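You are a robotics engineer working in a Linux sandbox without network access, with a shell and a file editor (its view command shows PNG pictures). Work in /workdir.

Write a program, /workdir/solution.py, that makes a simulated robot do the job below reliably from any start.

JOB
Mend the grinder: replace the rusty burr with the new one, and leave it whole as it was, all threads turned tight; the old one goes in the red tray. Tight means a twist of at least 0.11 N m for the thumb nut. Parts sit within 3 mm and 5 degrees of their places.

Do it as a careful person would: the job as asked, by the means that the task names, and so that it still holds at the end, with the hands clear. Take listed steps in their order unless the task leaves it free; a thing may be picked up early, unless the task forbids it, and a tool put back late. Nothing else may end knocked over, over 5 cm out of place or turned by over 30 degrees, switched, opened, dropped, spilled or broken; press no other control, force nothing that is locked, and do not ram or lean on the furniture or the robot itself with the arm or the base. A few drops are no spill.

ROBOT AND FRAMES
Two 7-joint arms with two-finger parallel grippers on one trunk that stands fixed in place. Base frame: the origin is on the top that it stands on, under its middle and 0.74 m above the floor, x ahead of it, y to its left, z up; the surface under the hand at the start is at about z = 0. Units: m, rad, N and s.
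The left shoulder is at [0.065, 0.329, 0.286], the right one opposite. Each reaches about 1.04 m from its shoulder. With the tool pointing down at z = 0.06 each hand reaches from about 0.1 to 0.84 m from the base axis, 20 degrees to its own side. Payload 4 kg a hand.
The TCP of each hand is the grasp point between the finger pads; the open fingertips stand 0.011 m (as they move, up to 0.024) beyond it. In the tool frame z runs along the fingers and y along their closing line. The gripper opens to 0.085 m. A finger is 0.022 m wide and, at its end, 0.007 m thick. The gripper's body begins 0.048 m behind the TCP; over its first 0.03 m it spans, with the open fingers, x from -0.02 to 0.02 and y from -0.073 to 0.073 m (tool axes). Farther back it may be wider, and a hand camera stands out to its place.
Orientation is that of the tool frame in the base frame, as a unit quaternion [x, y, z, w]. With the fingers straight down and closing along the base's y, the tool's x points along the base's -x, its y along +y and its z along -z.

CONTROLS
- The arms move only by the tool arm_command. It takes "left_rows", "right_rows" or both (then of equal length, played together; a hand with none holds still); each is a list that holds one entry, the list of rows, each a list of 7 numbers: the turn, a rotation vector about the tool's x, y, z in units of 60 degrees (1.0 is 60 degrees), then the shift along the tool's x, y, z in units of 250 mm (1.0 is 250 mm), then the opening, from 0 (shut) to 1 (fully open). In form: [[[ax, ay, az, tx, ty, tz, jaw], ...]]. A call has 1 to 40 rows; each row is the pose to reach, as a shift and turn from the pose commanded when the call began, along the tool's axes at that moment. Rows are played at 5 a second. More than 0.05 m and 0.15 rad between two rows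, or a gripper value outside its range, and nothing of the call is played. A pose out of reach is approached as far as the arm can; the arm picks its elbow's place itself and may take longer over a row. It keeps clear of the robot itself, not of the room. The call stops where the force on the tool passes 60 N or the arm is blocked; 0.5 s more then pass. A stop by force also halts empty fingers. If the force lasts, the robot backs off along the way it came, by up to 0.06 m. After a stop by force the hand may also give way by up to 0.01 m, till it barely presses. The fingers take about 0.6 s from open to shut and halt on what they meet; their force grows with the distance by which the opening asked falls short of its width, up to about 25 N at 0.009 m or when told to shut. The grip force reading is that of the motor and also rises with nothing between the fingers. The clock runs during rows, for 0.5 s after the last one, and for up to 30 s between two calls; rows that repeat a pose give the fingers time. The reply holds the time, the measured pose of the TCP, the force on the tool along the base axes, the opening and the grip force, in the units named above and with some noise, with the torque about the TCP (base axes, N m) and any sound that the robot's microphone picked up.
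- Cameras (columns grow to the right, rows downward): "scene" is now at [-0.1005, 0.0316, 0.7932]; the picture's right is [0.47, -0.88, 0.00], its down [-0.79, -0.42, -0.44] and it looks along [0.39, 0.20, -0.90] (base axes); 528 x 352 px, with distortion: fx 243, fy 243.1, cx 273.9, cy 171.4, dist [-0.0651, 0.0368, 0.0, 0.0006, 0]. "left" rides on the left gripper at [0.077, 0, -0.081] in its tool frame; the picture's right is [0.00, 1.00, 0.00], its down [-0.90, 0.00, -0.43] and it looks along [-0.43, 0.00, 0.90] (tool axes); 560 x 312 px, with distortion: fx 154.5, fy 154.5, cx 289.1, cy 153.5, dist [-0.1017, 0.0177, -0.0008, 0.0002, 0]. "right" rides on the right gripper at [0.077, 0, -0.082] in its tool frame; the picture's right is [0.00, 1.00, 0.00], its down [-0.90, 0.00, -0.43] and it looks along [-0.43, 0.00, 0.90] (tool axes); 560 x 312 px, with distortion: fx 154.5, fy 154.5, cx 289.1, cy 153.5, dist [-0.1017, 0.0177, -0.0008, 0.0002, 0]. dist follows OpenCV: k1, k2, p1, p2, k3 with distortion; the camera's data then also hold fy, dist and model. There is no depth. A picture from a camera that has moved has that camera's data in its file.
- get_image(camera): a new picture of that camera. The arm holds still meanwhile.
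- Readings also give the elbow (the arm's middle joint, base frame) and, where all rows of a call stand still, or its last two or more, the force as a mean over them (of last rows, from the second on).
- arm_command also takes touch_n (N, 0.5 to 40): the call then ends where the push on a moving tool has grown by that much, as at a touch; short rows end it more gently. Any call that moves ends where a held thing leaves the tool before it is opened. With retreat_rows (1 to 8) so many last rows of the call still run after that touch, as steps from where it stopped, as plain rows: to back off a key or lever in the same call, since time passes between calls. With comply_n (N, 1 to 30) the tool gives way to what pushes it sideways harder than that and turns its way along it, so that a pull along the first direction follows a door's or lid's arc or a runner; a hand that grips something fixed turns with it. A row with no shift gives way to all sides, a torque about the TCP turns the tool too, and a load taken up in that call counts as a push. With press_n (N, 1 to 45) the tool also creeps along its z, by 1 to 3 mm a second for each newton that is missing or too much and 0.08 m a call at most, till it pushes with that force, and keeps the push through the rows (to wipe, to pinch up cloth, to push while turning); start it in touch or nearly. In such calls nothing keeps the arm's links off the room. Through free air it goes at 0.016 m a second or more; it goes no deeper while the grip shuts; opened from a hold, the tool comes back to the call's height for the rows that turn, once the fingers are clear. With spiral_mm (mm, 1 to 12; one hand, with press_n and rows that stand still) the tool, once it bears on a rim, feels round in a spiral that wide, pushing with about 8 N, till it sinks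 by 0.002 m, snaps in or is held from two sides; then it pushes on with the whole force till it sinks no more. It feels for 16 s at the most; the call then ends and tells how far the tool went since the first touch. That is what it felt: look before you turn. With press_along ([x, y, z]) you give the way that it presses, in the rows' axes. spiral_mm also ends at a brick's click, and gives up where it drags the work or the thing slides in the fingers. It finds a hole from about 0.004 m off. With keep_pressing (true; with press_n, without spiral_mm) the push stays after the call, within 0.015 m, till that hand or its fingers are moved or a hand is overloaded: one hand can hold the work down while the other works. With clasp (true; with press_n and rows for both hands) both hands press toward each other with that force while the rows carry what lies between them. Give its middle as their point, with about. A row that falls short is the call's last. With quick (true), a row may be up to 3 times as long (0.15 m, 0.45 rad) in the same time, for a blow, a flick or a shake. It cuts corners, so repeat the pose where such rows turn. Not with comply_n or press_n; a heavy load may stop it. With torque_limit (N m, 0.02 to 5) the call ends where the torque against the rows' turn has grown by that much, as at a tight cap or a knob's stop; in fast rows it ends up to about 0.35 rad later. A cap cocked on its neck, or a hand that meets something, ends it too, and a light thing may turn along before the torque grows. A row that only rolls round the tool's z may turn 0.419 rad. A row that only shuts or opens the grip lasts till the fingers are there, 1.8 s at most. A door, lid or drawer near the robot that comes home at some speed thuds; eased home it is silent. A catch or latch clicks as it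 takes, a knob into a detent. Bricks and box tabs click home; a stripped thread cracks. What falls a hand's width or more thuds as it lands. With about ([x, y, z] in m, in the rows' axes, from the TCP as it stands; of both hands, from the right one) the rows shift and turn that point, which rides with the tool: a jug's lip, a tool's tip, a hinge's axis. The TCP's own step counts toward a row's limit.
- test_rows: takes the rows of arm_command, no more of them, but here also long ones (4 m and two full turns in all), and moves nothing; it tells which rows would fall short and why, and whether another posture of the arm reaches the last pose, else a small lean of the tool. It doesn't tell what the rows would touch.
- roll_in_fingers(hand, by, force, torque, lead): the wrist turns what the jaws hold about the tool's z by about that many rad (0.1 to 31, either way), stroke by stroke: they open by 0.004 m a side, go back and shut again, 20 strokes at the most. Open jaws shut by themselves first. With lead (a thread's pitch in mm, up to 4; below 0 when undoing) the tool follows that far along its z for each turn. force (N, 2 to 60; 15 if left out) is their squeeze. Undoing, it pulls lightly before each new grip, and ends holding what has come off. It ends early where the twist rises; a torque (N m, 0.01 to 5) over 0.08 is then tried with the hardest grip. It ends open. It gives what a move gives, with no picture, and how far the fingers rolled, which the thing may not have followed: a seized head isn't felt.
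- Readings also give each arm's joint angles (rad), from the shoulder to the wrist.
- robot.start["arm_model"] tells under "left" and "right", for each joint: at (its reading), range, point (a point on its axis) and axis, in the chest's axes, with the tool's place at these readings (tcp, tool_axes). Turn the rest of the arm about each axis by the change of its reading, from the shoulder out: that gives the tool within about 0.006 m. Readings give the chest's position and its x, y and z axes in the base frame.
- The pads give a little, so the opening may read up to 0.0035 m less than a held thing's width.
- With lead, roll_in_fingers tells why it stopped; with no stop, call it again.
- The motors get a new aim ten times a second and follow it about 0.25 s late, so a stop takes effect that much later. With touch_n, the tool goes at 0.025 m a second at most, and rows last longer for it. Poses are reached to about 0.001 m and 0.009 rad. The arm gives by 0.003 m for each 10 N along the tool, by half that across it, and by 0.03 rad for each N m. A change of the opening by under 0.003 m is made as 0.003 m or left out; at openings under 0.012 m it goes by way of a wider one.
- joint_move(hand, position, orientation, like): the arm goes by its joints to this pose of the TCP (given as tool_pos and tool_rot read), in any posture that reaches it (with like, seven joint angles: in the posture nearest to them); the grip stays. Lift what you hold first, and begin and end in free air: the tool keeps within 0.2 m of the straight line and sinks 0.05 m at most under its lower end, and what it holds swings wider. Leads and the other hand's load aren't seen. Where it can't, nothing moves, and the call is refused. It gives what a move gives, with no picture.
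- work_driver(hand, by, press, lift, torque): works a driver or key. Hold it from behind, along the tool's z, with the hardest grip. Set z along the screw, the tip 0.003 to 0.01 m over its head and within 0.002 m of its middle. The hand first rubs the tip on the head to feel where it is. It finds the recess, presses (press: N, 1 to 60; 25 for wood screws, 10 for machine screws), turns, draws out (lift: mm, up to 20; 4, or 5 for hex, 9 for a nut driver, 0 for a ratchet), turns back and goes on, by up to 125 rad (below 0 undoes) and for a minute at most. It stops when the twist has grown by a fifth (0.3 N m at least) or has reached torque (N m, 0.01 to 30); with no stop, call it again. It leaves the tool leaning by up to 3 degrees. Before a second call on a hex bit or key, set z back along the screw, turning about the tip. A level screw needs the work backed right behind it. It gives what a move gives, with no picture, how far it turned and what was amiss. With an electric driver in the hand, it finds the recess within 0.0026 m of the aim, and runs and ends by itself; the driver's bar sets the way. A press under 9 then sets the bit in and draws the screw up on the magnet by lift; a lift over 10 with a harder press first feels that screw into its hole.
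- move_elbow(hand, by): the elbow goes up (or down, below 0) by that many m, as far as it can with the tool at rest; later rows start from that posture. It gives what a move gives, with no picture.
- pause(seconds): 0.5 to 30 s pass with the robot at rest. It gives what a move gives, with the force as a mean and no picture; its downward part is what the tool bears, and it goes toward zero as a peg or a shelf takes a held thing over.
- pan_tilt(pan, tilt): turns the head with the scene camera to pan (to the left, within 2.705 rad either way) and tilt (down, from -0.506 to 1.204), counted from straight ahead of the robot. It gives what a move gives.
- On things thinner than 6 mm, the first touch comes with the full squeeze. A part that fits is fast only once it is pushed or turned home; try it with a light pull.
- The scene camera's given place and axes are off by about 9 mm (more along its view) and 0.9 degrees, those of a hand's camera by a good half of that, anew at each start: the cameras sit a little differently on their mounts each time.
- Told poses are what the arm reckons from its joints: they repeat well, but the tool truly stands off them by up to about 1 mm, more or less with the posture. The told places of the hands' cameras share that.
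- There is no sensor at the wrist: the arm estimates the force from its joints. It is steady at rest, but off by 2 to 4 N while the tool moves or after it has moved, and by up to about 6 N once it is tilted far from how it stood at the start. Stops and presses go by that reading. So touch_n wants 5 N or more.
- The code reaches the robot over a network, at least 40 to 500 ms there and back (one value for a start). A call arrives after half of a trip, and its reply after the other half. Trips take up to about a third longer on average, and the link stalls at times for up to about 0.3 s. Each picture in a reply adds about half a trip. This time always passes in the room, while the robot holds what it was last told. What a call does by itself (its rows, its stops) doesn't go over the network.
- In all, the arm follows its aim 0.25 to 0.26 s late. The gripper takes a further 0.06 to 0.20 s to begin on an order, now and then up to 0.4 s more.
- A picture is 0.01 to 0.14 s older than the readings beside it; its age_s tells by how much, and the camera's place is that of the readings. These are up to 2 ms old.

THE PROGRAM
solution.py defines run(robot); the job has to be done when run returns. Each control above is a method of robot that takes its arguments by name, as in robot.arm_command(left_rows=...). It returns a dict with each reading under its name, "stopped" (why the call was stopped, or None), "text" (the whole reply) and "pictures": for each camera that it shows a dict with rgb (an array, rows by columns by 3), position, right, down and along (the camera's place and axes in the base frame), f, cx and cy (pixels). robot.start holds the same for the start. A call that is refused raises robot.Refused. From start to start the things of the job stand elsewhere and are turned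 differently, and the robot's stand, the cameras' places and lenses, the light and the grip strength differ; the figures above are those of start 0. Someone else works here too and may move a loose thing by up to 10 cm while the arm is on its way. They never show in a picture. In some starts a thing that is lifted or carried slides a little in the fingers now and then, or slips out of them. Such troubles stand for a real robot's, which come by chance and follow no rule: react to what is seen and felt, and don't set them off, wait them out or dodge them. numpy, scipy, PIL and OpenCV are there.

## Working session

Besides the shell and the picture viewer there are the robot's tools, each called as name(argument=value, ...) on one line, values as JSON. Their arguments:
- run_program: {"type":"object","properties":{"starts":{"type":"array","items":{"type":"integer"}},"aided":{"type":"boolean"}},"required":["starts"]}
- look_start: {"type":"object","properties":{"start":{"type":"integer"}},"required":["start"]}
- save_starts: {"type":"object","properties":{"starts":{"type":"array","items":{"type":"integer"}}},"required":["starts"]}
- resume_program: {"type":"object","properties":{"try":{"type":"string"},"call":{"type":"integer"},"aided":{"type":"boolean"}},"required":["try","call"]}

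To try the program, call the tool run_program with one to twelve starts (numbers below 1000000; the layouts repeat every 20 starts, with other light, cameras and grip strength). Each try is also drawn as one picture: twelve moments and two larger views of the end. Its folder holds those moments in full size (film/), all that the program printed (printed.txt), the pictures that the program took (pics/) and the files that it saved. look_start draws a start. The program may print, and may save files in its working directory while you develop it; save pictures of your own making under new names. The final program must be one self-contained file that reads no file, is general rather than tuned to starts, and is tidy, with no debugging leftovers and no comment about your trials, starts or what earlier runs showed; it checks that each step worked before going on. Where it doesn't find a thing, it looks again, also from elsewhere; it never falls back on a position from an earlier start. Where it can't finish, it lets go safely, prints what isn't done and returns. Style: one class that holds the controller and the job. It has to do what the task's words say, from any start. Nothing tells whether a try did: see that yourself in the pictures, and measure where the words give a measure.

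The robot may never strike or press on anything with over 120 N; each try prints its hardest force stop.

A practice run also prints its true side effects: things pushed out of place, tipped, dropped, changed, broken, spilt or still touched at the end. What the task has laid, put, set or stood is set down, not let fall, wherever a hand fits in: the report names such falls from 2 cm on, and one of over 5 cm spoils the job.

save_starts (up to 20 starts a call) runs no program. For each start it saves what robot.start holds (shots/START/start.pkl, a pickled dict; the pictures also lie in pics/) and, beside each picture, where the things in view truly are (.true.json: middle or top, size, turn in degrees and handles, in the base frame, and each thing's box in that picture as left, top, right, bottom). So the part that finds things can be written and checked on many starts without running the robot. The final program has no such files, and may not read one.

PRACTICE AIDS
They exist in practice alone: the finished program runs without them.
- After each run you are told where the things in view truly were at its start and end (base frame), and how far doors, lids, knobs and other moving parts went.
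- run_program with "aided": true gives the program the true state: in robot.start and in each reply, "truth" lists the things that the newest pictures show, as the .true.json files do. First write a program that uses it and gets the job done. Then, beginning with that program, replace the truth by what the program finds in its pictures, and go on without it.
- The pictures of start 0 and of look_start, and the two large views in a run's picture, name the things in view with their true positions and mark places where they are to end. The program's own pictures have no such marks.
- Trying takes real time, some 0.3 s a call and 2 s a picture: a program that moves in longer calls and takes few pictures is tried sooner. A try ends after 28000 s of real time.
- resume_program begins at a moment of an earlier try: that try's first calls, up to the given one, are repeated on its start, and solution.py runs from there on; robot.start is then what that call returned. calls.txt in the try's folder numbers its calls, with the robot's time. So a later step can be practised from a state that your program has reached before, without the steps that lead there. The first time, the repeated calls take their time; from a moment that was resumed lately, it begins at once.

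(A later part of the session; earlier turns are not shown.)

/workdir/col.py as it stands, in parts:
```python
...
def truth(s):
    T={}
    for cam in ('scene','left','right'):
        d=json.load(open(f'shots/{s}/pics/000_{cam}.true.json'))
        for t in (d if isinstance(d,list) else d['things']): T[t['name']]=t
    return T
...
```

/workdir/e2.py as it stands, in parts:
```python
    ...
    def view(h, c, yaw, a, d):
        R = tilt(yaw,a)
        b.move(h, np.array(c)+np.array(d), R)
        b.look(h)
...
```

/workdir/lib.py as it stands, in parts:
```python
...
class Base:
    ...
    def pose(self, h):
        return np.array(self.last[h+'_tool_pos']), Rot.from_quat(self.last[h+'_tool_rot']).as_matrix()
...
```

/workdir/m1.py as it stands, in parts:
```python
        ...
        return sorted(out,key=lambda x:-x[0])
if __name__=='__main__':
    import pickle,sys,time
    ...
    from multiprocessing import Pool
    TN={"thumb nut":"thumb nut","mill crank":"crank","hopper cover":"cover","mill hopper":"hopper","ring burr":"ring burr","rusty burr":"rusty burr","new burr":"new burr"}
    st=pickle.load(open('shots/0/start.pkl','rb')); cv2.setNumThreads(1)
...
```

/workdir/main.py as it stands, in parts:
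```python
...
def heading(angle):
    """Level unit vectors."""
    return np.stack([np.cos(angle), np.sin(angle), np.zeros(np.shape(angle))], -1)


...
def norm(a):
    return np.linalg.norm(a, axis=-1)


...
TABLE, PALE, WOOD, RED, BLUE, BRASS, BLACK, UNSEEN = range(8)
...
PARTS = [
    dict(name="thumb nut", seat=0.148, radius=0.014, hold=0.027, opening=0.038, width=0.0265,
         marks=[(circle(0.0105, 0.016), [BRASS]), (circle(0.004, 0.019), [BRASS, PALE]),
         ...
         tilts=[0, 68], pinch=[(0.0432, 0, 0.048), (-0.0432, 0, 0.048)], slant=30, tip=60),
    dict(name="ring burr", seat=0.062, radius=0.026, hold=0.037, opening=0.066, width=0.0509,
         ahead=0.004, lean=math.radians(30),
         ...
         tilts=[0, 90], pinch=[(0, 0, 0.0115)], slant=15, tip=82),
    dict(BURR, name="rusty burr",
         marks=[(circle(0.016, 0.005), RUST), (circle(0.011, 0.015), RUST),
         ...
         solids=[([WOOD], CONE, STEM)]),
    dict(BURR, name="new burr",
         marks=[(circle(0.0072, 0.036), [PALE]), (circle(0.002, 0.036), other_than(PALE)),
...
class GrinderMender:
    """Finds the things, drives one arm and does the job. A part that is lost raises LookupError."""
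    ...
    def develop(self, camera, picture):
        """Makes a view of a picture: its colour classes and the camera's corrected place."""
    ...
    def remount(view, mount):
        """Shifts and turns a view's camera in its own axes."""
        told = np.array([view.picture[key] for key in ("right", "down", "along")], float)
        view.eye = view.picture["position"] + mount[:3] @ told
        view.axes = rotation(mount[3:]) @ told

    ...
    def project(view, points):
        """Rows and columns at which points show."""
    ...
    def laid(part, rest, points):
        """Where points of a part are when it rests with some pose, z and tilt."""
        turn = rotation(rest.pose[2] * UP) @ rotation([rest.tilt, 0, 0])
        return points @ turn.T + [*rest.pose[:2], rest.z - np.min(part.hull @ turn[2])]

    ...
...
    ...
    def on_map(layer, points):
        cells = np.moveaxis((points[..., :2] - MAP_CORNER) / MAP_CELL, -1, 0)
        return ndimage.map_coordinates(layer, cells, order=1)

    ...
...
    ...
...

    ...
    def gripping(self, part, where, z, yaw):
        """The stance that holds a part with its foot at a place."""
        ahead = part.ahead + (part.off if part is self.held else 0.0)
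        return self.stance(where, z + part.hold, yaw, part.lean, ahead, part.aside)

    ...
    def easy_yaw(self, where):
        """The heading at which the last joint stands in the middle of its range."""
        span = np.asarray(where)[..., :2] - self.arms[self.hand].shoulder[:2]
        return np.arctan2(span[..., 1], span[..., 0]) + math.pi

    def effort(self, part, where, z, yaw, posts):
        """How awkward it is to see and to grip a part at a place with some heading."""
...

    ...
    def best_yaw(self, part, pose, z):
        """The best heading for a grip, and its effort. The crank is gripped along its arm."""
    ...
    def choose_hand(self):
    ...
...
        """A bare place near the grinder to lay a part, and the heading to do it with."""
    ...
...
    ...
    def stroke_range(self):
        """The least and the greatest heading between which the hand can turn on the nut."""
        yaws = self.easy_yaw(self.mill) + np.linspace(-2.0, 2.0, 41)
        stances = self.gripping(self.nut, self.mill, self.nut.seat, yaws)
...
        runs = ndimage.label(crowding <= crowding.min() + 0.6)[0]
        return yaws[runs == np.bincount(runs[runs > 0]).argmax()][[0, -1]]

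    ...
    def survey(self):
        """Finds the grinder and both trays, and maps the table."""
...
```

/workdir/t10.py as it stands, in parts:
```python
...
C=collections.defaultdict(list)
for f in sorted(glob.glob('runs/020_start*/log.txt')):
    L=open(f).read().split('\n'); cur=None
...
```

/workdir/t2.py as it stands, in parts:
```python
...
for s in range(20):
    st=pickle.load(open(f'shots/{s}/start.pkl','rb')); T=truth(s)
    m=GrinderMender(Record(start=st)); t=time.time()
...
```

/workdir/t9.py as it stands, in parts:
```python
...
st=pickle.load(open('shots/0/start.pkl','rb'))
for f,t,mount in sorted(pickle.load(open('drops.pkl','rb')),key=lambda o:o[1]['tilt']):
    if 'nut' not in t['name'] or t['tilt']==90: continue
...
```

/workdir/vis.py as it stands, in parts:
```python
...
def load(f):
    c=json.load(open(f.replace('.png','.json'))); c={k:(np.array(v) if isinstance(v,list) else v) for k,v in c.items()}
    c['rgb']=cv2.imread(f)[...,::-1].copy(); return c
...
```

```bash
        return (cv2.Sobel(soft, -1, 1, 0) + 1j * cv2.Sobel(soft, -1, 0, 1)) / 8

    def best_rest(self, view, part, seed, z, tilt):
        """Turns a part on a line of sight until it fits best."""
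        slack = int(2 + 0.2 * np.ptp(part.solids[0][1][:, 0]) * view.picture["f"] / norm(seed - view.eye))
        yaws = np.arange(0, 360, 12) if tilt or part is self.crank else [0]
        rest = max((self.compare(view, part, seed, z, tilt, yaw, slack) for yaw in np.radians(yaws)),
                   key=lambda rest: rest.score)
        yaws = rest.pose[2] + np.radians(np.arange(-9, 10, 3) if len(yaws) > 1 else [0])
        return max((self.compare(view, part, rest.centre, z, tilt, yaw, 3) for yaw in yaws),
                   key=lambda rest: rest.score)

    def identify(self, view, part, near, span):
        """The ways in which a part may lie near a place, the likeliest first."""
        view.kinds = self.without_robot(view)
        for other in self.parts:
            if other is not part and other.pose is not None and other.tilt is not None:
                self.paint_over(view, view.kinds, self.laid(other, other, other.hull))
        slopes = self.slope(np.log(view.rgb + 15))
        grain = np.mean(slopes ** 2, 2) / (np.mean(np.abs(slopes) ** 2, 2) + 0.03 ** 2)
        view.grain = np.float32([grain.real, grain.imag])
        rests = []
        for seed in self.blobs(view, part, near, span):
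            for z in (0.0, TRAY_FLOOR, BOX_TOP, COVER_TOP):
                point = seed + (view.eye - seed) * (z + 0.015) / view.eye[2]
                if z in self.ground(point + circle(part.middle, 0)[0]):
                    rests += [self.best_rest(view, part, seed, z, tilt) for tilt in np.radians(part.tilts)]
        for rest in rests:
            bare = rest.z == TRAY_FLOOR or self.on_map(self.free, rest.centre[None])[0] > 0
            rest.score *= (1.0 if bare else 0.8) * (0.93 if rest.tilt else 1.0)
            if part is self.nut and not rest.tilt:
                middle, face = (self.sample(view, view.rgb[..., 1], self.placed(
                    circle(radius, 0.019), rest.pose, rest.z)[0]) for radius in (0.0015, 0.0065))
                rest.tilt = math.pi if middle.mean() < 0.72 * np.median(face) else 0.0
        return sorted(rests, key=lambda rest: -rest.score)

    def draw_map(self):''')

# ---- planning
rep('''        room = np.minimum(self.on_map(self.to_wall, elbows) - 0.015, 0.13)
''','''        room = np.minimum(self.on_map(self.to_wall, elbows) - 0.015,
                          min(self.on_map(self.to_wall, self.chain(arm, angles)[0][3:4])[0] - 0.002, 0.13))
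''')
between('''    def posts(self, near=None):''','''    def strain(self''','''    def posts(self, part=None, place=(math.inf, math.inf)):
        """Upright cylinders (x, y, radius, height) round what stands about, less a part
        and the grinder or the tray that is at a place."""
        posts = MAST + [(*arm.shoulder[:2], 0.065, 0.4) for arm in self.arms.values()] + self.blocked
        posts += [(*pose[:2], 0.085, 0.03) for pose in self.trays.values()
                  if norm(pose[:2] - place[:2]) > 0.06]
        posts += [(*self.middle(other), other.radius, other.z + 0.045) for other in self.parts
                  if other.pose is not None and not (part and other.name == part.name)]
        if norm(self.mill[:2] - place[:2]) < 0.012:
            return posts
        mill = [(0, 0, 0.066, BOX_TOP), (0, 0, 0.015, 0.167)]
        mill += [(x, y, 0.026, BOX_TOP) for x in (-0.044, 0.044) for y in (-0.044, 0.044)]
        if self.hopper.pose is None:
            mill += [(0, 0, 0.046, COVER_TOP)]
        if self.crank.pose is None:
            mill += [(0.05, 0, 0.018, 0.148), (0.084, 0, 0.016, 0.17)]
        turn = rotation(self.mill[2] * UP)[:2, :2]
        return posts + [(*(self.mill[:2] + turn @ post[:2]), *post[2:]) for post in mill]

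    def crowding(self, stance, posts):
        """Grows from zero as the hand or the forearm comes near something."""
        _, elbow, wrist = self.posture(stance)
        balls = stance[..., None, :3] + HAND_BALLS[:, :3] @ np.swapaxes(tool_axes(stance), -1, -2)
        balls = np.concatenate([balls, np.stack([elbow, (elbow + wrist) / 2], -2)], -2)
        z = balls[..., 2]
        gaps = [self.on_map(self.to_wall, balls),
                np.hypot(self.on_map(self.to_leaflet, balls) + 0.2 * z, np.maximum(z - 0.27, 0))]
        for x, y, radius, top in posts:
            beside, over = norm(balls[..., :2] - (x, y)) - radius, z - top
            gaps.append(np.hypot(np.maximum(beside, 0), np.maximum(over, 0))
                        + np.minimum(np.maximum(beside, over), 0))
        gaps = np.min(gaps, 0) - np.r_[HAND_BALLS[:, 3], 0.05, 0.05]
        return np.sum(np.maximum(1 - gaps / 0.04, 0) ** 2 + np.minimum(gaps / 0.015, 0) ** 2, -1)

''')
rep('''    @staticmethod
    def stance(where''','''    def burden(self, stance, posts):
        return self.strain(stance) + self.crowding(stance, posts)

    def reluctance(self, stance):
        """Favours the middle of the wrist's range, little turning and grips that haven't failed."""
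        roll = stance[..., 3] - self.easy_yaw(stance)
        change = 0.0 if self.here is None else roll - (self.here[3] - self.easy_yaw(self.here))
        failed = sum(np.exp(-norm((stance - miss) / [0.03, 0.03, 0.03, 0.6, 0.3]) ** 2) for miss in self.misses)
        return 0.03 * roll ** 2 + 0.06 * change ** 2 + 4 * failed

    @staticmethod
    def stance(where''')
between('''        over = OVER_MILL if z > 0.03 else OVER_TABLE
        stances''','''    def best_yaw''','''        grip = self.gripping(part, where, z, yaw)
        close = self.viewing(part, where, OVER_MILL if z > 0.03 else OVER_TABLE, yaw)
        stances = [grip, self.viewing(part, where, OVER_MILL, yaw), self.gripping(part, where, OVER_MILL, yaw)]
        return (sum(self.burden(stance, posts) for stance in stances)
                + np.minimum(self.burden(close, posts), 2) + self.reluctance(grip))

    def clearance(self, part, yaw):
        """The height from which to see a loose part and to come down on it."""
        low, high = (self.crowding(np.array([self.viewing(part, self.middle(part), over, yaw),
                                             self.gripping(part, part.pose, over, yaw)]),
                                   self.posts(part, part.pose)).max() for over in (OVER_TABLE, OVER_MILL))
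        return OVER_TABLE if part.z < 0.03 and low < high + 1 else OVER_MILL

''')
rep('''self.effort(part, pose, z, yaws, self.posts(pose))''','''self.effort(part, pose, z, yaws, self.posts(part, pose))''')
between('''    def choose_hand(self):''','''    def stroke_range''','''    def choose_hand(self):
        efforts = {}
        for self.hand, arm in self.arms.items():
            places = [(part, self.mill, part.seat) for part in self.parts]
            places += [(self.rusty, self.trays[RED], 0.0), (self.new, self.trays[BLUE], 0.0)]
            elbow = self.posture(self.gripping(self.nut, self.mill, self.nut.seat, 0.0))[1]
            room = self.on_map(self.to_wall, np.array([elbow, arm.shoulder]))
            efforts[self.hand] = (sum(self.best_yaw(*place)[1] for place in places)
                                  + np.maximum([0.3, 0.2] - room, 0) @ [20, 60])
        self.hand = min(efforts, key=efforts.get)
        return efforts

    def free_spot(self, part, rolls=np.linspace(-2.0, 2.0, 11)):
        """A bare place near the grinder to lay a part, and the heading to do it with."""
        cells = np.argwhere(self.free[::2, ::2] > part.radius + 0.025)
        spots = cells * 2 * MAP_CELL + MAP_CORNER
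        posts = self.posts(part, self.mill) + [(*self.mill[:2], 0.095, 0.17)]
        for x, y, radius, _ in posts:
            spots = spots[norm(spots - (x, y)) > radius + part.radius + 0.02]
        if not len(spots):
            raise RuntimeError(f"there is no room for the {part.name}")
        yaws = self.easy_yaw(spots)[:, None] + rolls
        feet = spots[:, None] - part.middle * heading(yaws - part.turn)[..., :2]
        ways = np.linspace(spots, self.mill[:2], 12)[:-3]
        drawbacks = (3 * norm(spots - self.mill[:2])
                     + 10 * np.maximum(part.radius + 0.06 - self.on_map(self.free, spots), 0)
                     + 10 * np.maximum(0.14 - self.on_map(self.to_leaflet, ways).min(0), 0))
        efforts = self.effort(part, feet, 0.0, yaws, posts) + drawbacks[:, None]
        best = np.unravel_index(efforts.argmin(), efforts.shape)
        return np.r_[feet[best], yaws[best] - part.turn], yaws[best]

    def pinches(self, part):
        """The grips that shut along the axis of a fallen part's tilt: effort, the stance in front
        of the grip, the grip, the lean with which to set the part down, and the part's points."""
        posts, easy = self.posts(part, part.pose), self.easy_yaw(part.pose)
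        is_round = part is not self.crank and part.tilt in (0.0, math.pi)
        tip = math.radians(part.tip) if part.tilt else 0.0
        for yaw, point, slant, sense in itertools.product(
                part.pose[2] + np.radians(range(0, 360, 20) if is_round else [0]),
                np.array(part.pinch), (part.slant, 45, -25), (-1, 1)):
            rest = Record(pose=np.r_[part.pose[:2], yaw], z=part.z, tilt=part.tilt)
            lean = sense * math.radians(slant)
            if lean < LEANS[0]:
                continue
            yaw = easy + wrap(yaw - sense * math.copysign(math.pi / 2, part.tilt) - easy)
            grip = np.r_[self.laid(part, rest, point), yaw, lean]
            forward = np.r_[tool_axes(grip)[:, 2], 0, 0]
            depth = (grip[2] - part.z - 0.001 - 0.011 * abs(math.sin(lean))) / math.cos(lean)
            grip += (min(depth, 0.009) - FINGERTIP) * forward
            before = grip - 0.04 * forward
            tipped = LEANS[0] <= lean - sense * tip <= LEANS[1]
            effort = (self.burden(np.array([grip, before, at_height(before, OVER_MILL + 0.03)]), posts).sum()
                      + self.reluctance(grip) + 2 * (slant != part.slant) + 5 * (not tipped))
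            yield effort, before, grip, lean - tipped * sense * tip, self.laid(part, rest, part.hull)

''')
rep('''np.linspace(-2.5, 2.5, 51)
        stances = self.gripping(self.nut, self.mill, self.nut.seat, yaws)
        crowding = self.crowding(stances, self.posts(self.mill))''','''np.linspace(-2.0, 2.0, 41)
        stances = self.gripping(self.nut, self.mill, self.nut.seat, yaws)
        crowding = self.crowding(stances, self.posts(self.nut, self.mill))''')
rep('''        costs = self.strain(upright) + self.crowding(upright, self.posts(self.mill))''','''        costs = self.burden(upright, self.posts(self.nut, self.mill))''')
rep('''import math
''','''import itertools
import math
''')

# ---- moving
rep('''min(0.003, 0.6 * part.width)''','''min(part.play, 0.6 * part.width)''')
rep('''norm(change[3:]) / 0.135, 0.1))
            path += list(np.linspace(path[-1], stance, count + 1)[1:])
        return np.array(path[1:])''','''norm(change[3:]) / 0.135))
            path += list(np.linspace(path[-1], stance, count + 1)[1:])
        return np.array(path[1:] or path)''')
between('''    def stow(self, hand):''','''    def line_up''','''    def stow(self, hand):
        """Stands an arm upright, and leans it back if the other has to work close to it."""
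        arm = self.arms[hand]
        close = min(norm(pose[:2] - arm.shoulder[:2]) for pose in (self.mill, *self.trays.values())) < 0.38
        for tilt in (0.0, -0.45) if close else (0.0,):
            angles = np.r_[0, tilt, 0, 0.7, 0, 1.2, self.reading[f"{hand}_joint angles"][6]]
            points, _, axes = self.chain(arm, angles)
            if (tilt and self.on_map(self.to_wall, points[3:4])[0] < 0.08
                    or not self.joint_move(hand, points[7], axes, angles)):
                break
        if self.tool_pose(hand, self.reading)[0][2] < 0.6:
            working = self.hand
            self.take_up(hand)
            self.move(np.r_[0.3, arm.shoulder[1], 0.6, self.here[3], 0.0])
            self.take_up(working)

    def aloft(self, stances, track, leeway, extra=0.0):
        """Lifts stances so that the hand and its load clear all along a track, as far as the arm reaches."""
        hold = self.held.hold if self.held else 0.025
        foot = OVER_MILL if self.on_map(self.to_leaflet, track).min() > leeway else OVER_LEAFLET
        span = self.posture(stances)[2] - self.arms[self.hand].shoulder
        ceiling = stances[:, 2] - span[:, 2] + np.sqrt(np.maximum(0.705 ** 2 - norm(span[:, :2]) ** 2, 0))
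        heights = np.maximum(stances[:, 2], np.clip(ceiling, OVER_MILL + hold, foot + hold + extra))
        return np.column_stack([stances[:, :2], heights, stances[:, 3:]])

    def swing_to(self, goal):
        """Goes by the joints, over everything, into the elbow-up posture above a stance."""
        track = [self.chain(self.arms[self.hand], angles)[0][7]
                 for angles in np.linspace(self.joints, self.posture(goal)[0], 12)]
        start, high = self.aloft(np.array([self.here, goal]), np.array(track), 0.12, 0.04)
        if self.here[2] < start[2] - 0.005:
            self.move(start)
        done = self.joint_move(self.hand, high[:3], tool_axes(high), self.posture(high)[0])
        return self.take_stock(self.reading, high, high[3] if done else None)

    def route(self, goal):
        """Stances that lead up, round the robot's mast and shoulder with little lean, and down to a goal."""
        change = goal - self.here
        if norm(change[:2]) < 0.005 and norm(change[3:]) < 0.05:
            return [goal]
        count = math.ceil(max(norm(change[:2]) / 0.033, norm(change[3:]) / 0.13, 1))
        path = np.linspace(self.here, goal, count + 1)
        for centre in (np.zeros(2), self.arms[self.hand].shoulder[:2]):
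            away = path[:, :2] - centre
            push = np.maximum(0.22 / norm(away) - 1, 0) * np.sin(np.linspace(0, math.pi, count + 1))
            path[:, :2] += away * (push * min(norm(change[:2]) / 0.2, 1))[:, None]
        path[:, 4] = np.minimum(path[:, 4], 0.55)
        return [*self.aloft(np.vstack([self.here, path, goal]), path, 0.06), goal]

    def travel(self, goal):
        """Goes to a stance over everything in between: by rows, or else by the joints."""
        swung = False
        for attempt in range(4):
            path = self.steps(self.route(goal))
            if (swung or attempt > 1 or self.poised(path, 0.9 + 0.6 * attempt) == len(path)) and self.move(*path):
                return
            swung = self.swing_to(goal) or self.swing_to((self.here + goal) / 2) and self.swing_to(goal)
        raise RuntimeError(f"the {self.hand} hand can't get to {np.round(goal[:3], 2)}")

''')
rep('''    def feel_for_hole(self''','''    def land(self, stance):
        """Lowers the held part until it bears on something; tells how far above a stance that is."""
        for beyond in (0.004, 0.012):
            if self.lower(stance - rise(beyond)) > 0.0015:
                return self.here[2] - stance[2]
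        return -math.inf

    def feel_for_hole(self''')

# ---- finding
rep('''    def find_box(self, view, span=0.15):
        """The pose of the grinder's box in a view from above, or None."""
        pose, score = self.search(view, BOX_MARKS, self.mill, span=span,
                                  turns=np.radians(np.arange(-45, 45, 3)))
''','''    def find_square(self, view, marks, near, span=0.15):
        """The pose of the grinder's box or a tray's rim in a view from above, or None."""
        pose, score = self.search(view, marks, near, span=span, turns=np.radians(np.arange(-45, 45, 3)))
''')
rep('''self.find_box(view, 0.15 + 0.03 * attempt)''','''self.find_square(view, BOX_MARKS, self.mill, 0.15 + 0.03 * attempt)''')
rep('''self.find_box(view)''','''self.find_square(view, BOX_MARKS, self.mill)''')
between('''    def locate_part(self, part):''','''    def shows_on_mill''','''    def locate_part(self, part):
        """Measures a part that stands loose from straight above; gives the heading for its grip, or None."""
        for _ in range(4):
            yaw = self.best_yaw(part, part.pose, part.z)[0]
            self.travel(self.viewing(part, self.middle(part), self.clearance(part, yaw), yaw))
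            pose = self.find_part(self.look(), part, part.pose, part.z)
            if pose is None:
                break
            moved, part.pose = norm(pose[:2] - part.pose[:2]), pose
            best = self.best_yaw(part, pose, part.z)[0] if part is self.crank else yaw
            if moved < 0.012 and abs(best - yaw) < 0.3:
                return best
        return None

    def look_down(self, where, height):
        """A view of a place from about that height, or None if the hand can't get over it."""
        yaws = self.easy_yaw(where) + np.linspace(-2.2, 2.2, 23)
        stances = np.concatenate([self.stance(where, z, yaws, lean, 0.065 + lean * (0.025 + 0.87 * z))
                                  for z in (height, max(height, OVER_MILL + 0.025)) for lean in (0.0, 0.5)])
        costs = (self.burden(stances, self.posts()) + self.reluctance(stances)
                 + 8 * (stances[:, 2] - height) + stances[:, 4])
        if costs.min() > 10:
            return None
        self.travel(stances[costs.argmin()])
        return self.look()

    def hints(self, part):
        """Places at which a lost part may be, as seen from over its last place and from round about."""
        last, places = self.middle(part), []
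        for spot in [last, *(last + circle(0.2, 0, 6)[0][:, :2]), None]:
            if spot is None:
                self.robot.pan_tilt(pan=math.atan2(last[1], last[0] + 0.1), tilt=1.1)
            view = self.look("scene") if spot is None else self.look_down(spot, 0.26)
            for rest in self.identify(view, part, last if spot is None else spot, 0.3)[:8] if view else []:
                if rest.score > 0.35 and all(norm(rest.centre - place) > 0.03 for place in places):
                    places.append(rest.centre)
                    yield rest

    def hunt(self, part):
        """Finds out where and how a lost part lies."""
        best = Record(score=0.4, pose=None)
        for hint in self.hints(part):
            where = self.laid(part, hint, np.array([part.middle, 0, 0.015]))
            view = self.look_down(where, hint.z + 0.11)
            rests = self.identify(view, part, hint.centre, 0.06 + part.radius) if view else []
            best = max([best, *rests], key=lambda rest: rest.score)
            if best.score > 0.56:
                break
        if best.pose is None and norm(part.pose[:2] - self.mill[:2]) > 0.08:
            raise RuntimeError(f"the {part.name} is nowhere to be seen")
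        if best.pose is None or norm(best.pose[:2] - self.mill[:2]) < 0.008 and part is not self.crank:
            best = Record(pose=None, z=part.seat, tilt=0.0)
        part.pose, part.z, part.tilt = best.pose, best.z, best.tilt

    def locate_tray(self, colour, part):
        """Measures a tray from above; gives the heading at which to work in it, and the view."""
        for attempt in range(4):
            near = self.trays[colour]
            yaw = self.best_yaw(part, near, 0.0)[0]
            self.travel(self.viewing(part, near, OVER_MILL + 0.03 * attempt, yaw))
            view = self.look()
            pose, score = self.search(view, TRAY_MARKS[colour], near, span=0.2, step=0.002)
            if score > 0.55:
                self.trays[colour] = pose
                if norm(pose[:2] - near[:2]) < 0.03:
                    return yaw, view
        raise RuntimeError("a tray can't be made out")

''')

# ---- handling
between('''    def grasp(self, part):''','''    def is_bare''','''    def seize(self, part, before, grip):
        """Comes down gently to a grip and shuts the fingers; tells whether they have the part."""
        if self.lower(before) < 0.002 and self.lower(grip) < 0.003:
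            if self.reading["stopped"]:
                self.move(self.here + rise(0.002))
            part.off = (self.here[:3] - grip[:3]) @ heading(grip[3])
            self.set_jaws(0.0)
            if self.holds(part):
                self.held = part
                return True
            self.set_jaws(part.opening)
        self.misses.append(grip)
        return False

    def take_upright(self, part):
        """Grips a part that is on the spindle or stands loose; tells whether that worked."""
        self.opening = part.opening
        if part.pose is None:
            yaw, pose, over = self.locate_mill(part)[0], self.mill, OVER_MILL
            if part is self.nut and self.nut_top is None:
                self.nut_top = self.feel_nut(yaw)
        else:
            yaw, pose = self.locate_part(part), part.pose
            if yaw is None or self.crowding(self.gripping(part, pose, part.z, yaw), self.posts(part, pose)) > 9:
                return False
            over = self.clearance(part, yaw)
        grip = self.gripping(part, pose, part.z, yaw)
        if over + part.hold > self.here[2] + 0.01:
            self.move(at_height(self.here, over + part.hold))
        self.move(at_height(grip, over + part.hold))
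        if not self.seize(part, grip + rise(0.015), grip):
            self.move(at_height(self.here, over + part.hold))
            return False
        if part is self.crank:
            part.turn = math.pi * round(abs(wrap(yaw - pose[2])) / math.pi)
        return True

    def set_right(self, part):
        """Picks up a fallen part and lays it on a bare spot, tipped toward upright if there is room."""
        _, before, grip, lean, points = min(self.pinches(part), key=lambda pinch: pinch[0])
        points = (points - grip[:3]) @ tool_axes(grip) @ tool_axes(np.r_[0, 0, 0, 0, lean]).T
        ahead, aside, _ = -(points.min(0) + points.max(0)) / 2
        load = Record(name=part.name, radius=part.radius + 0.01, hold=-points[:, 2].min(), ahead=ahead,
                      aside=aside, lean=lean, middle=0.0, turn=0.0, opening=part.opening + 0.006,
                      width=part.width + 0.002, play=0.008)
        self.opening = load.opening
        self.travel(at_height(before, OVER_MILL + 0.03))
        seized = self.seize(load, before, grip)
        self.move(self.here + before - grip if self.here[2] < before[2] else self.here,
                  at_height(before, OVER_MILL + 0.03), step=0.02)
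        if seized:
            spot, yaw = self.free_spot(load, np.array([-2.0, -1.6, -1.2, -0.9, 0.9, 1.2, 1.6, 2.0]))
            self.travel(self.gripping(load, spot, OVER_TABLE, yaw))
            if not self.set_down(load, spot, 0.0, yaw):
                self.lay_aside(load)
            part.pose = load.pose - np.r_[part.middle * heading(load.pose[2])[:2], 0]

    def grasp(self, part):
        """Finds a part wherever it is, stands it up if it has toppled, and grips it."""
        for _ in range(8):
            lost = part.tilt is None
            if lost:
                self.hunt(part)
            if not part.tilt and self.take_upright(part):
                return
            if part.pose is not None:
                if lost:
                    self.set_right(part)
                part.tilt = None
        raise RuntimeError(f"the {part.name} can't be gripped")

    def let_go(self, part, over):
        self.set_jaws(part.opening)
        self.move(at_height(self.here, over + part.hold))

    def pull_off(self, part):
        """Draws the held part straight up off the spindle."""
        clear = min(self.here[2] + SPINDLE_TOP + 0.004 - part.seat, OVER_MILL + part.hold)
        if not self.move(at_height(self.here, clear), step=0.008):
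            raise RuntimeError(f"the {part.name} doesn't come off the spindle")

    def set_down(self, part, pose, z, yaw):
        """Stands the held part at a place below; tells whether it met the ground there."""
        rest = self.gripping(part, pose, z, yaw)
        self.move(rest + rise(max(self.here[2] - rest[2], OVER_TABLE)), rest + rise(0.04))
        if self.land(rest - rise(0.004)) > 0.02:
            self.move(rest + rise(OVER_TABLE))
            return False
        part.pose, part.z = np.array(pose), z
        self.let_go(part, OVER_TABLE)
        return True

''')
rep('''        for z in (-0.015, 0.015, 0.045):
            rim = self.placed(circle(part.radius + 0.004, z, x=part.middle), [*foot[:2], pose[2]], foot[2])
            cv2.fillConvexPoly(kinds, self.project(view, rim[0]).T[:, ::-1].astype(np.int32), UNSEEN)
''','''        for z in (-0.015, 0.015, 0.045):
            rim = self.placed(circle(part.radius + 0.004, z, x=part.middle), [*foot[:2], pose[2]], foot[2])
            self.paint_over(view, kinds, rim[0])
''')
between('''    def scrap(self, part):''','''    def nut_is_free''','''    def scrap(self, part):
        """Stands the held part in the middle of the red tray; tells whether it is seen in there."""
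        for _ in range(3):
            yaw, view = self.locate_tray(RED, part)
            rim = self.find_square(view, RIM_MARKS, self.trays[RED], 0.02)
            if self.set_down(part, self.trays[RED] if rim is None else rim, TRAY_FLOOR, yaw):
                self.move(self.viewing(part, part.pose, OVER_TABLE + 0.03, yaw))
                view = self.look()
                if (self.share(view, (circle(0.011, 0.015), [WOOD]), part.pose) > 0.3
                        and self.share(view, (circle(0.032, 0.004), [TABLE]), part.pose) < 0.2):
                    return True
                part.tilt = None
                return False
        raise RuntimeError(f"the {part.name} can't be set down in the red tray")

    def put_on(self, part, seat):
        """Slides the held part down the spindle; tells whether its foot came to bear at that height."""
        yaw = self.locate_mill(part)[0]
        self.move(self.gripping(part, self.mill, OVER_MILL, yaw))
        if part is self.nut:
            self.twist(self.stroke_range()[1])
            yaw = self.here[3]
        home = self.gripping(part, self.mill, seat, yaw)
        self.line_up(self.gripping(part, self.mill, SPINDLE_TOP + 0.017, yaw))
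        slack = 0.0025 if part is self.nut else 0.005
        height = self.land(home)
        if part in (self.ring, self.hopper):
            for nudge in [*circle(0.0012, 0, 5)[0], *circle(0.0025, 0, 8)[0]]:
                if height > slack:
                    self.move(self.here + rise(0.004))
                    self.line_up(at_height(home + np.r_[nudge, 0, 0], self.here[2]))
                    height = self.land(home + np.r_[nudge, 0, 0])
        else:
            for _ in range(3):
                if height > slack:
                    self.feel_for_hole()
                    height = self.land(at_height(self.here, home[2]))
        return -math.inf < height <= slack

    def build_in(self, part):
        """Puts the held part in its place on the spindle and lets go of it there."""
        if not self.put_on(part, part.seat):
            self.move(at_height(self.here, OVER_MILL + part.hold), step=0.008)
            self.lay_aside(part)
            return False
        part.pose, part.z = None, part.seat
        self.let_go(part, OVER_MILL)
        return self.shows_on_mill(self.locate_mill(part)[1], part)

''')
rep('''            self.move(np.r_[grip[:2], OVER_MILL + self.nut.hold, grip[3:]])''','''            self.move(at_height(grip, OVER_MILL + self.nut.hold))''')
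rep('''            self.move(np.r_[self.here[:2], OVER_MILL + nut.hold, self.here[3:]])''','''            self.move(at_height(self.here, OVER_MILL + nut.hold))''')
rep('''            if turned > 2 * math.tau and self.nut_is_free():''','''            if self.nut.z > self.nut.seat + 2 * PITCH and self.nut_is_free():''')
rep('''        for _ in range(5):
            try:
                self.grasp(part)''','''        self.misses = []
        for _ in range(8):
            try:
                self.grasp(part)''')
between('''    def recover(self, part):''','''    # ----------------------------------------------------------------- the job''','''    def recover(self, part):
        """Notes where a part was lost, unless it is seen to have dropped back onto the spindle."""
        fell = np.r_[self.here[:2], self.here[3] - part.turn]
        self.let_go(part, max(OVER_MILL, self.here[2] - part.hold))
        part.pose, part.tilt = fell, None
        if norm(fell[:2] - self.mill[:2]) < 0.08:
            view = self.locate_mill(part)[1]
            if part is not self.rusty and self.shows_on_mill(view, part):
                part.pose, part.z, part.tilt = None, part.seat + 4 * PITCH * (part is self.nut), 0.0

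''')
rep('''self.trays[BLUE].copy(), 0.004''','''self.trays[BLUE].copy(), TRAY_FLOOR''')
rep('''                self.move(np.r_[self.here[:2], self.held.hold - 0.01, self.here[3:]], touch_n=6)''','''                self.land(at_height(self.here, self.held.hold))''')
open('main.py','w').write(s)
E
python ed1.py && python -c "import main" && wc -l main.py
```

```text
0.1905 0.1908 0.1907 0.1904 0.1914 0.1912 0.1909 0.1908 0.1914 0.1914 0.1907 0.1913 
1427 main.py
```

```bash
cd /workdir; cat > m2.py <<'E'
from main import *
import pickle,sys,time,functools
from vis import load
from multiprocessing import Pool
TN={"thumb nut":"thumb nut","mill crank":"crank","hopper cover":"cover","mill hopper":"hopper","ring burr":"ring burr","rusty burr":"rusty burr","new burr":"new burr"}
cv2.setNumThreads(1)
class M(GrinderMender):
    def without_robot(self,view):
        if getattr(self,'ready',0):
            k=view.kinds.copy(); k[int(view.picture['cy'])+15:]=UNSEEN; return k
        return super().without_robot(view)
@functools.cache
def setup(d):
    s=int(d.split('start')[1]); m=M(Record(start=pickle.load(open(f'shots/{s}/start.pkl','rb')))); m.survey()
    l=[l for l in open(d+'/log.txt') if ' MILL ' in l][-1]; m.mill=np.array([float(x) for x in l.split('[')[1].split(']')[0].split()]); m.ready=1
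    return m
def job(o):
    f,t,mount=o; m=setup(f.split('/pics')[0]); m.mounts['left']=mount; view=m.develop('left',load(f)); part=[p for p in m.parts if p.name==TN[t['name']]][0]; c=np.array(t['centre'])
    t0=time.process_time(); far=view.eye[2]>0.25
    R=m.identify(view,part,c+[0.04,-0.03,0],0.3) if far else m.identify(view,part,c,0.06+part.radius); dt=time.process_time()-t0
    tag='%-6s %-10s %s t%3d'%(f[14:].replace('/pics','').split('_')[0],part.name,'far ' if far else 'near',t['tilt'])
    if not R: return tag+' NONE',0
    err=lambda r:1000*norm(m.laid(part,r,np.array([part.middle,0,t['size'][2]/2]))[:2]-c[:2])
    r=R[0]; oth=[x for x in R if err(x)>30]; good=[k for k,x in enumerate(R) if err(x)<30]
    ok=err(r)<(20 if far else 5) and (far or abs(abs(math.degrees(r.tilt))-t['tilt'])<20)
    return tag+' -> %4.0f z%.3f %.2f err %3.0f rank %s other %s %.1fs'%(math.degrees(r.tilt),r.z,r.score,err(r),good[:1],'%.2f'%oth[0].score if oth else '-',dt),ok and r.score>0.58 and not (oth and oth[0].score>0.56)
if __name__=='__main__':
    D=sorted(pickle.load(open('drops.pkl','rb')),key=lambda o:(o[1]['name'],o[1]['tilt']))
    with Pool(2) as p: res=p.map(job,D,1)
    for t,ok in res:
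        if not ok: print(t)
    print(sum(ok for _,ok in res),len(res)); open('m2.txt','w').write('\n'.join(t for t,_ in res))
E
time python m2.py
```

```text
17/147 cover      near t 13 ->    0 z0.000 0.57 err   2 rank [0] other - 0.1s
17/149 cover      near t 13 ->    0 z0.000 0.26 err   7 rank [0] other - 0.1s
14/161 cover      near t144 ->    0 z0.000 0.72 err   6 rank [0] other - 0.1s
14/165 cover      near t144 ->    0 z0.000 0.15 err  34 rank [] other 0.15 0.1s
12/127 crank      far  t 74 ->  -74 z0.000 0.45 err 440 rank [] other 0.45 10.3s
14/144 crank      near t 74 ->  -74 z0.000 0.57 err   2 rank [0] other 0.42 12.0s
14/146 crank      near t 74 ->   74 z0.000 0.33 err 168 rank [] other 0.33 5.6s
18/144 crank      far  t 74 ->   74 z0.000 0.56 err   4 rank [0] other 0.39 12.6s
18/148 crank      near t 74 ->   74 z0.004 0.35 err  66 rank [] other 0.35 20.9s
19/155 crank      near t 74 ->   74 z0.000 0.42 err 103 rank [] other 0.42 4.8s
9/121  crank      near t 74 ->  -74 z0.000 0.52 err   3 rank [0] other - 2.1s
9/124  crank      near t 74 ->  -74 z0.000 0.26 err   4 rank [0] other 0.13 2.6s
17/128 crank      far  t166 ->    0 z0.000 0.41 err 261 rank [] other 0.41 20.4s
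17/130 crank      near t166 ->    0 z0.000 0.50 err   3 rank [0] other 0.43 15.7s
17/132 crank      near t166 ->    0 z0.000 0.38 err 131 rank [] other 0.38 5.2s
9/171  hopper     far  t  0 ->   68 z0.062 0.50 err  56 rank [] other 0.50 1.0s
19/208 hopper     near t 67 ->   68 z0.000 0.23 err  13 rank [0] other - 0.8s
18/189 hopper     near t 68 ->   68 z0.000 0.34 err   2 rank [0] other - 0.7s
14/288 new burr   far  t109 ->  109 z0.000 0.57 err  16 rank [0] other 0.48 1.8s
14/290 new burr   near t109 ->  109 z0.000 0.58 err   1 rank [0] other - 0.5s
14/292 new burr   near t109 NONE
9/234  new burr   far  t122 ->  109 z0.000 0.52 err  17 rank [0] other 0.46 1.8s
9/237  new burr   near t122 ->  109 z0.000 0.52 err   3 rank [0] other 0.49 2.3s
9/239  new burr   near t122 ->  109 z0.000 0.28 err  10 rank [0] other 0.19 1.3s
14/201 ring burr  far  t  0 ->   90 z0.000 0.36 err 230 rank [] other 0.36 2.1s
14/214 ring burr  far  t  0 ->   90 z0.000 0.31 err 288 rank [] other 0.31 2.4s
18/214 ring burr  near t 17 ->    0 z0.000 0.53 err   0 rank [0] other - 0.6s
18/216 ring burr  near t 17 NONE
14/229 rusty burr far  t  0 NONE
14/253 rusty burr far  t 48 NONE
14/261 rusty burr near t 48 ->  109 z0.000 0.53 err   9 rank [0] other 0.39 1.0s
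14/263 rusty burr near t 48 NONE
18/233 rusty burr near t109 NONE
19/248 rusty burr near t109 NONE
18/131 thumb nut  near t 90 NONE
0/104  thumb nut  near t180 NONE
14/118 thumb nut  near t180 NONE
19/139 thumb nut  near t180 NONE
9/106  thumb nut  near t180 NONE
90 129
real	2m54.502s
user	5m35.489s
sys	0m10.748s
```

```bash
cd /workdir; cat > m3.py <<'E'
from m2 import *
for f,t,mount in pickle.load(open('drops.pkl','rb')):
    tag=f[14:].replace('/pics','').split('_')[0]
    if tag in '12/127 9/171 14/201 14/214 14/229 14/253 14/146 18/148 19/155 17/128 18/233 14/292'.split():
        v=Record(picture=load(f)); GrinderMender.remount(v,mount); print(tag,np.round(GrinderMender.project(v,np.array(t['centre']))),v.picture['cy'],end=' | ')
E
python m3.py; awk '{print $2,$3,$4}' m2.txt >/dev/null; grep -E "near" m2.txt | grep -v NONE | awk '{for(i=1;i<=NF;i++) if($i=="other" && $(i+1)!="-" && $(i+1)>0.45) print}' 
```

```text
12/127 [ -8. 246.] 153.5 | 14/146 [191. 290.] 153.5 | 14/201 [210. 262.] 153.5 | 14/214 [201. 257.] 153.5 | 14/229 [176. 273.] 153.5 | 14/253 [209. 279.] 153.5 | 14/292 [191. 289.] 153.5 | 17/128 [116. 253.] 153.5 | 18/148 [185. 286.] 153.5 | 18/233 [184. 286.] 153.5 | 19/155 [185. 289.] 153.5 | 9/171 [ 73. 273.] 153.5 | 18/248 new burr   near t  0 ->    0 z0.000 0.66 err   1 rank [0] other 0.48 2.2s
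9/237  new burr   near t122 ->  109 z0.000 0.52 err   3 rank [0] other 0.49 2.3s
```

```bash
cd /workdir; cat > t2b.py <<'E'
import pickle,sys,time
from main import *
from col import truth
from multiprocessing import Pool
np.set_printoptions(precision=2,suppress=True,linewidth=200); cv2.setNumThreads(1)
def job(s):
    st=pickle.load(open(f'shots/{s}/start.pkl','rb')); T=truth(s); rng=np.random.default_rng(s)
    m=GrinderMender(Record(start=st)); m.survey(); m.mill[2]=math.radians(T['coffee grinder']['yaw'])
    e=m.choose_hand(); out=[]; pl=[]; pk=[]
    for part in m.parts[:6]:
        y,c=m.best_yaw(part,m.mill,part.seat); m.held=part
        if part.tip and part is not m.ring:
            for lean in (math.radians(part.tip-part.slant),):
                load=Record(name=part.name,radius=part.radius+0.01,hold=0.03,ahead=0.014,aside=0.04*(part.radius>0.04),lean=lean,middle=0,turn=0,off=0)
                sp,yaw=m.free_spot(load,np.array([-2.0,-1.6,-1.2,-0.9,0.9,1.2,1.6,2.0])); g=m.gripping(load,sp,0,yaw)
                pl.append('%.1f/%.1f'%(yaw-m.easy_yaw(sp),m.burden(g,m.posts())))
            for k in range(6):
                part.pose=np.r_[m.mill[:2]+rng.uniform(0.1,0.2)*heading(rng.uniform(0,7))[:2],rng.uniform(0,7)]; part.z=0; part.tilt=math.radians(part.tilts[1])
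                if m.on_map(m.free,part.pose[None])[0]>0.01:
                    b=min(m.pinches(part),key=lambda p:p[0]); pk.append((b[0],b[3]!=b[2][4]))
            part.pose=None; part.tilt=0.0
        if part is m.rusty: break
        sp,yaw=m.free_spot(part); c2=m.effort(part,sp,0.0,np.array([yaw]),m.posts(part,sp))[0]; part.pose=sp; part.z=0; m.held=None
        out.append('%.0f/%.0f'%(c,c2))
    pk=np.array(pk)
    return '%2d %s L%.0f R%.0f sh%s | %s | red %.0f blue %.0f | stroke %s | place %s | pick med %.0f max %.0f tip %.0f%%'%(s,m.hand[0],e['left'],e['right'],m.on_map(m.to_wall,np.array([a.shoulder for a in m.arms.values()])),' '.join(out),m.best_yaw(m.rusty,m.trays[RED],0)[1],m.best_yaw(m.new,m.trays[BLUE],0)[1],m.stroke_range()-m.easy_yaw(m.mill),' '.join(pl),np.median(pk[:,0]),pk[:,0].max(),100*pk[:,1].mean())
if __name__=='__main__':
    with Pool(2) as p: print('\n'.join(p.map(job,range(20),1)))
E
time python t2b.py; grep -h "choose_hand" runs/020_start{0,17,3,14,16}/log.txt runs/021_start{0,17,14,16}/log.txt 2>/dev/null| cut -c1-120
```

```text
 0 r L15 R5 sh[0.25 0.26] | 0/0 0/0 0/0 0/0 0/0 | red 1 blue 3 | stroke [-2.  2.] | place 1.2/0.5 1.6/0.4 1.2/0.0 1.6/0.4 | pick med 6 max 121 tip 50%
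 1 l L9 R21 sh[0.11 0.13] | 0/0 0/0 0/0 0/0 0/0 | red 0 blue 1 | stroke [-2.  2.] | place 1.2/0.1 1.2/0.1 0.9/0.0 -1.2/0.1 | pick med 7 max 56 tip 50%
 2 l L3 R5 sh[0.24 0.15] | 0/0 0/0 0/0 0/0 0/0 | red 2 blue 0 | stroke [-2.  2.] | place 0.9/0.1 0.9/0.3 0.9/0.0 0.9/0.4 | pick med 8 max 44 tip 61%
 3 l L7 R7 sh[0.11 0.09] | 0/0 0/0 0/0 0/0 0/0 | red 0 blue 0 | stroke [-2.  2.] | place 1.2/0.0 0.9/0.0 0.9/0.1 0.9/0.1 | pick med 7 max 29 tip 59%
 4 r L9 R9 sh[0.19 0.15] | 0/0 0/0 0/0 0/0 0/0 | red 0 blue 2 | stroke [-2.  2.] | place 0.9/0.1 -0.9/0.0 1.2/0.0 0.9/0.1 | pick med 7 max 81 tip 64%
 5 l L4 R6 sh[0.23 0.19] | 0/0 0/0 0/0 0/0 0/0 | red 3 blue 0 | stroke [-2.  2.] | place -1.6/0.4 -1.6/0.7 1.2/0.0 0.9/1.3 | pick med 7 max 117 tip 64%
 6 l L6 R26 sh[0.18 0.17] | 0/0 0/0 0/0 0/0 0/0 | red 0 blue 2 | stroke [-2.  2.] | place 1.2/0.0 1.2/0.3 0.9/0.1 -1.2/1.1 | pick med 13 max 41 tip 43%
 7 l L7 R11 sh[0.14 0.12] | 0/0 0/0 0/0 0/0 0/0 | red 0 blue 1 | stroke [-2.  2.] | place 1.6/1.4 1.6/1.3 -1.2/0.1 -1.6/1.1 | pick med 9 max 15 tip 59%
 8 l L2 R5 sh[0.23 0.36] | 0/0 0/0 0/0 0/0 0/0 | red 1 blue 0 | stroke [-2.  2.] | place 0.9/0.0 0.9/0.0 0.9/0.0 0.9/1.3 | pick med 4 max 16 tip 55%
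 9 r L7 R4 sh[0.14 0.14] | 0/0 0/0 0/0 0/0 0/0 | red 0 blue 0 | stroke [-2.  2.] | place -0.9/0.0 1.6/0.1 -0.9/0.0 1.2/0.6 | pick med 7 max 576 tip 88%
10 l L2 R2 sh[0.3  0.36] | 0/0 0/0 0/0 0/0 0/0 | red 2 blue 0 | stroke [-2.  2.] | place 0.9/0.2 -0.9/0.5 1.2/0.0 -0.9/1.7 | pick med 4 max 27 tip 58%
11 r L7 R7 sh[0.19 0.17] | 0/0 0/0 0/0 0/0 0/0 | red 0 blue 3 | stroke [-2.  2.] | place 0.9/0.0 -0.9/0.0 0.9/0.0 -0.9/0.0 | pick med 16 max 61 tip 50%
12 r L10 R3 sh[0.11 0.19] | 0/0 0/0 0/0 0/0 0/0 | red 0 blue 3 | stroke [-2.  2.] | place 0.9/0.1 0.9/0.0 1.6/0.1 -0.9/0.0 | pick med 7 max 60 tip 59%
13 l L3 R7 sh[0.24 0.15] | 0/0 0/0 0/0 0/0 0/0 | red 3 blue 0 | stroke [-2.  2.] | place -0.9/0.1 0.9/0.0 -0.9/0.2 0.9/0.5 | pick med 5 max 12 tip 95%
14 r L23 R11 sh[0.24 0.11] | 0/0 1/0 0/0 0/0 0/0 | red 0 blue 2 | stroke [-2.  2.] | place -0.9/0.2 -0.9/0.1 -0.9/0.2 -0.9/0.6 | pick med 6 max 70 tip 71%
15 r L12 R5 sh[0.11 0.26] | 0/0 0/0 0/1 0/0 0/0 | red 0 blue 4 | stroke [-2.  2.] | place -0.9/0.0 -0.9/0.0 1.2/0.0 -0.9/0.8 | pick med 7 max 37 tip 67%
16 l L15 R133 sh[0.22 0.16] | 0/0 2/0 3/0 0/0 2/0 | red 1 blue 0 | stroke [-2.  2.] | place -1.2/0.1 -1.2/0.0 0.9/0.0 -1.2/0.0 | pick med 7 max 104 tip 52%
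17 l L6 R10 sh[0.12 0.1 ] | 0/0 0/0 0/0 0/0 0/0 | red 0 blue 0 | stroke [-2.  2.] | place 1.2/0.0 0.9/0.0 0.9/0.0 0.9/2.1 | pick med 7 max 64 tip 65%
18 r L7 R6 sh[0.19 0.16] | 0/0 0/0 0/0 0/0 0/0 | red 0 blue 3 | stroke [-2.  2.] | place -0.9/0.1 0.9/0.0 0.9/0.0 0.9/0.8 | pick med 7 max 20 tip 67%
19 r L7 R5 sh[0.14 0.12] | 0/0 0/0 0/0 0/0 0/0 | red 0 blue 0 | stroke [-2.  2.] | place 0.9/0.3 -1.6/1.6 0.9/0.2 0.9/0.5 | pick med 6 max 328 tip 60%
   0.0   < choose_hand {'left': np.float64(21.029031278478676), 'right': np.float64(8.073997799251726)}
   0.0   < choose_hand {'left': np.float64(1.0358123134518413), 'right': np.float64(3.691752822646252)}
   0.0   < choose_hand {'left': np.float64(18.949502390088075), 'right': np.float64(18.234035078842517)}
   0.0   < choose_hand {'left': np.float64(21.05954795378976), 'right': np.float64(137.79494244493736)}
   0.0   < choose_hand {'left': np.float64(22.07131549312427), 'right': np.float64(8.531322360891059)}
   0.0   < choose_hand {'left': np.float64(1.0358123134518413), 'right': np.float64(3.691752822646252)}
   0.0   < choose_hand {'left': np.float64(18.172552641663632), 'right': np.float64(5.158720245082208)}
   0.0   < choose_hand {'left': np.float64(22.95573058043655), 'right': np.float64(140.72199332469268)}
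real	0m29.845s
user	0m55.340s
sys	0m3.301s
```

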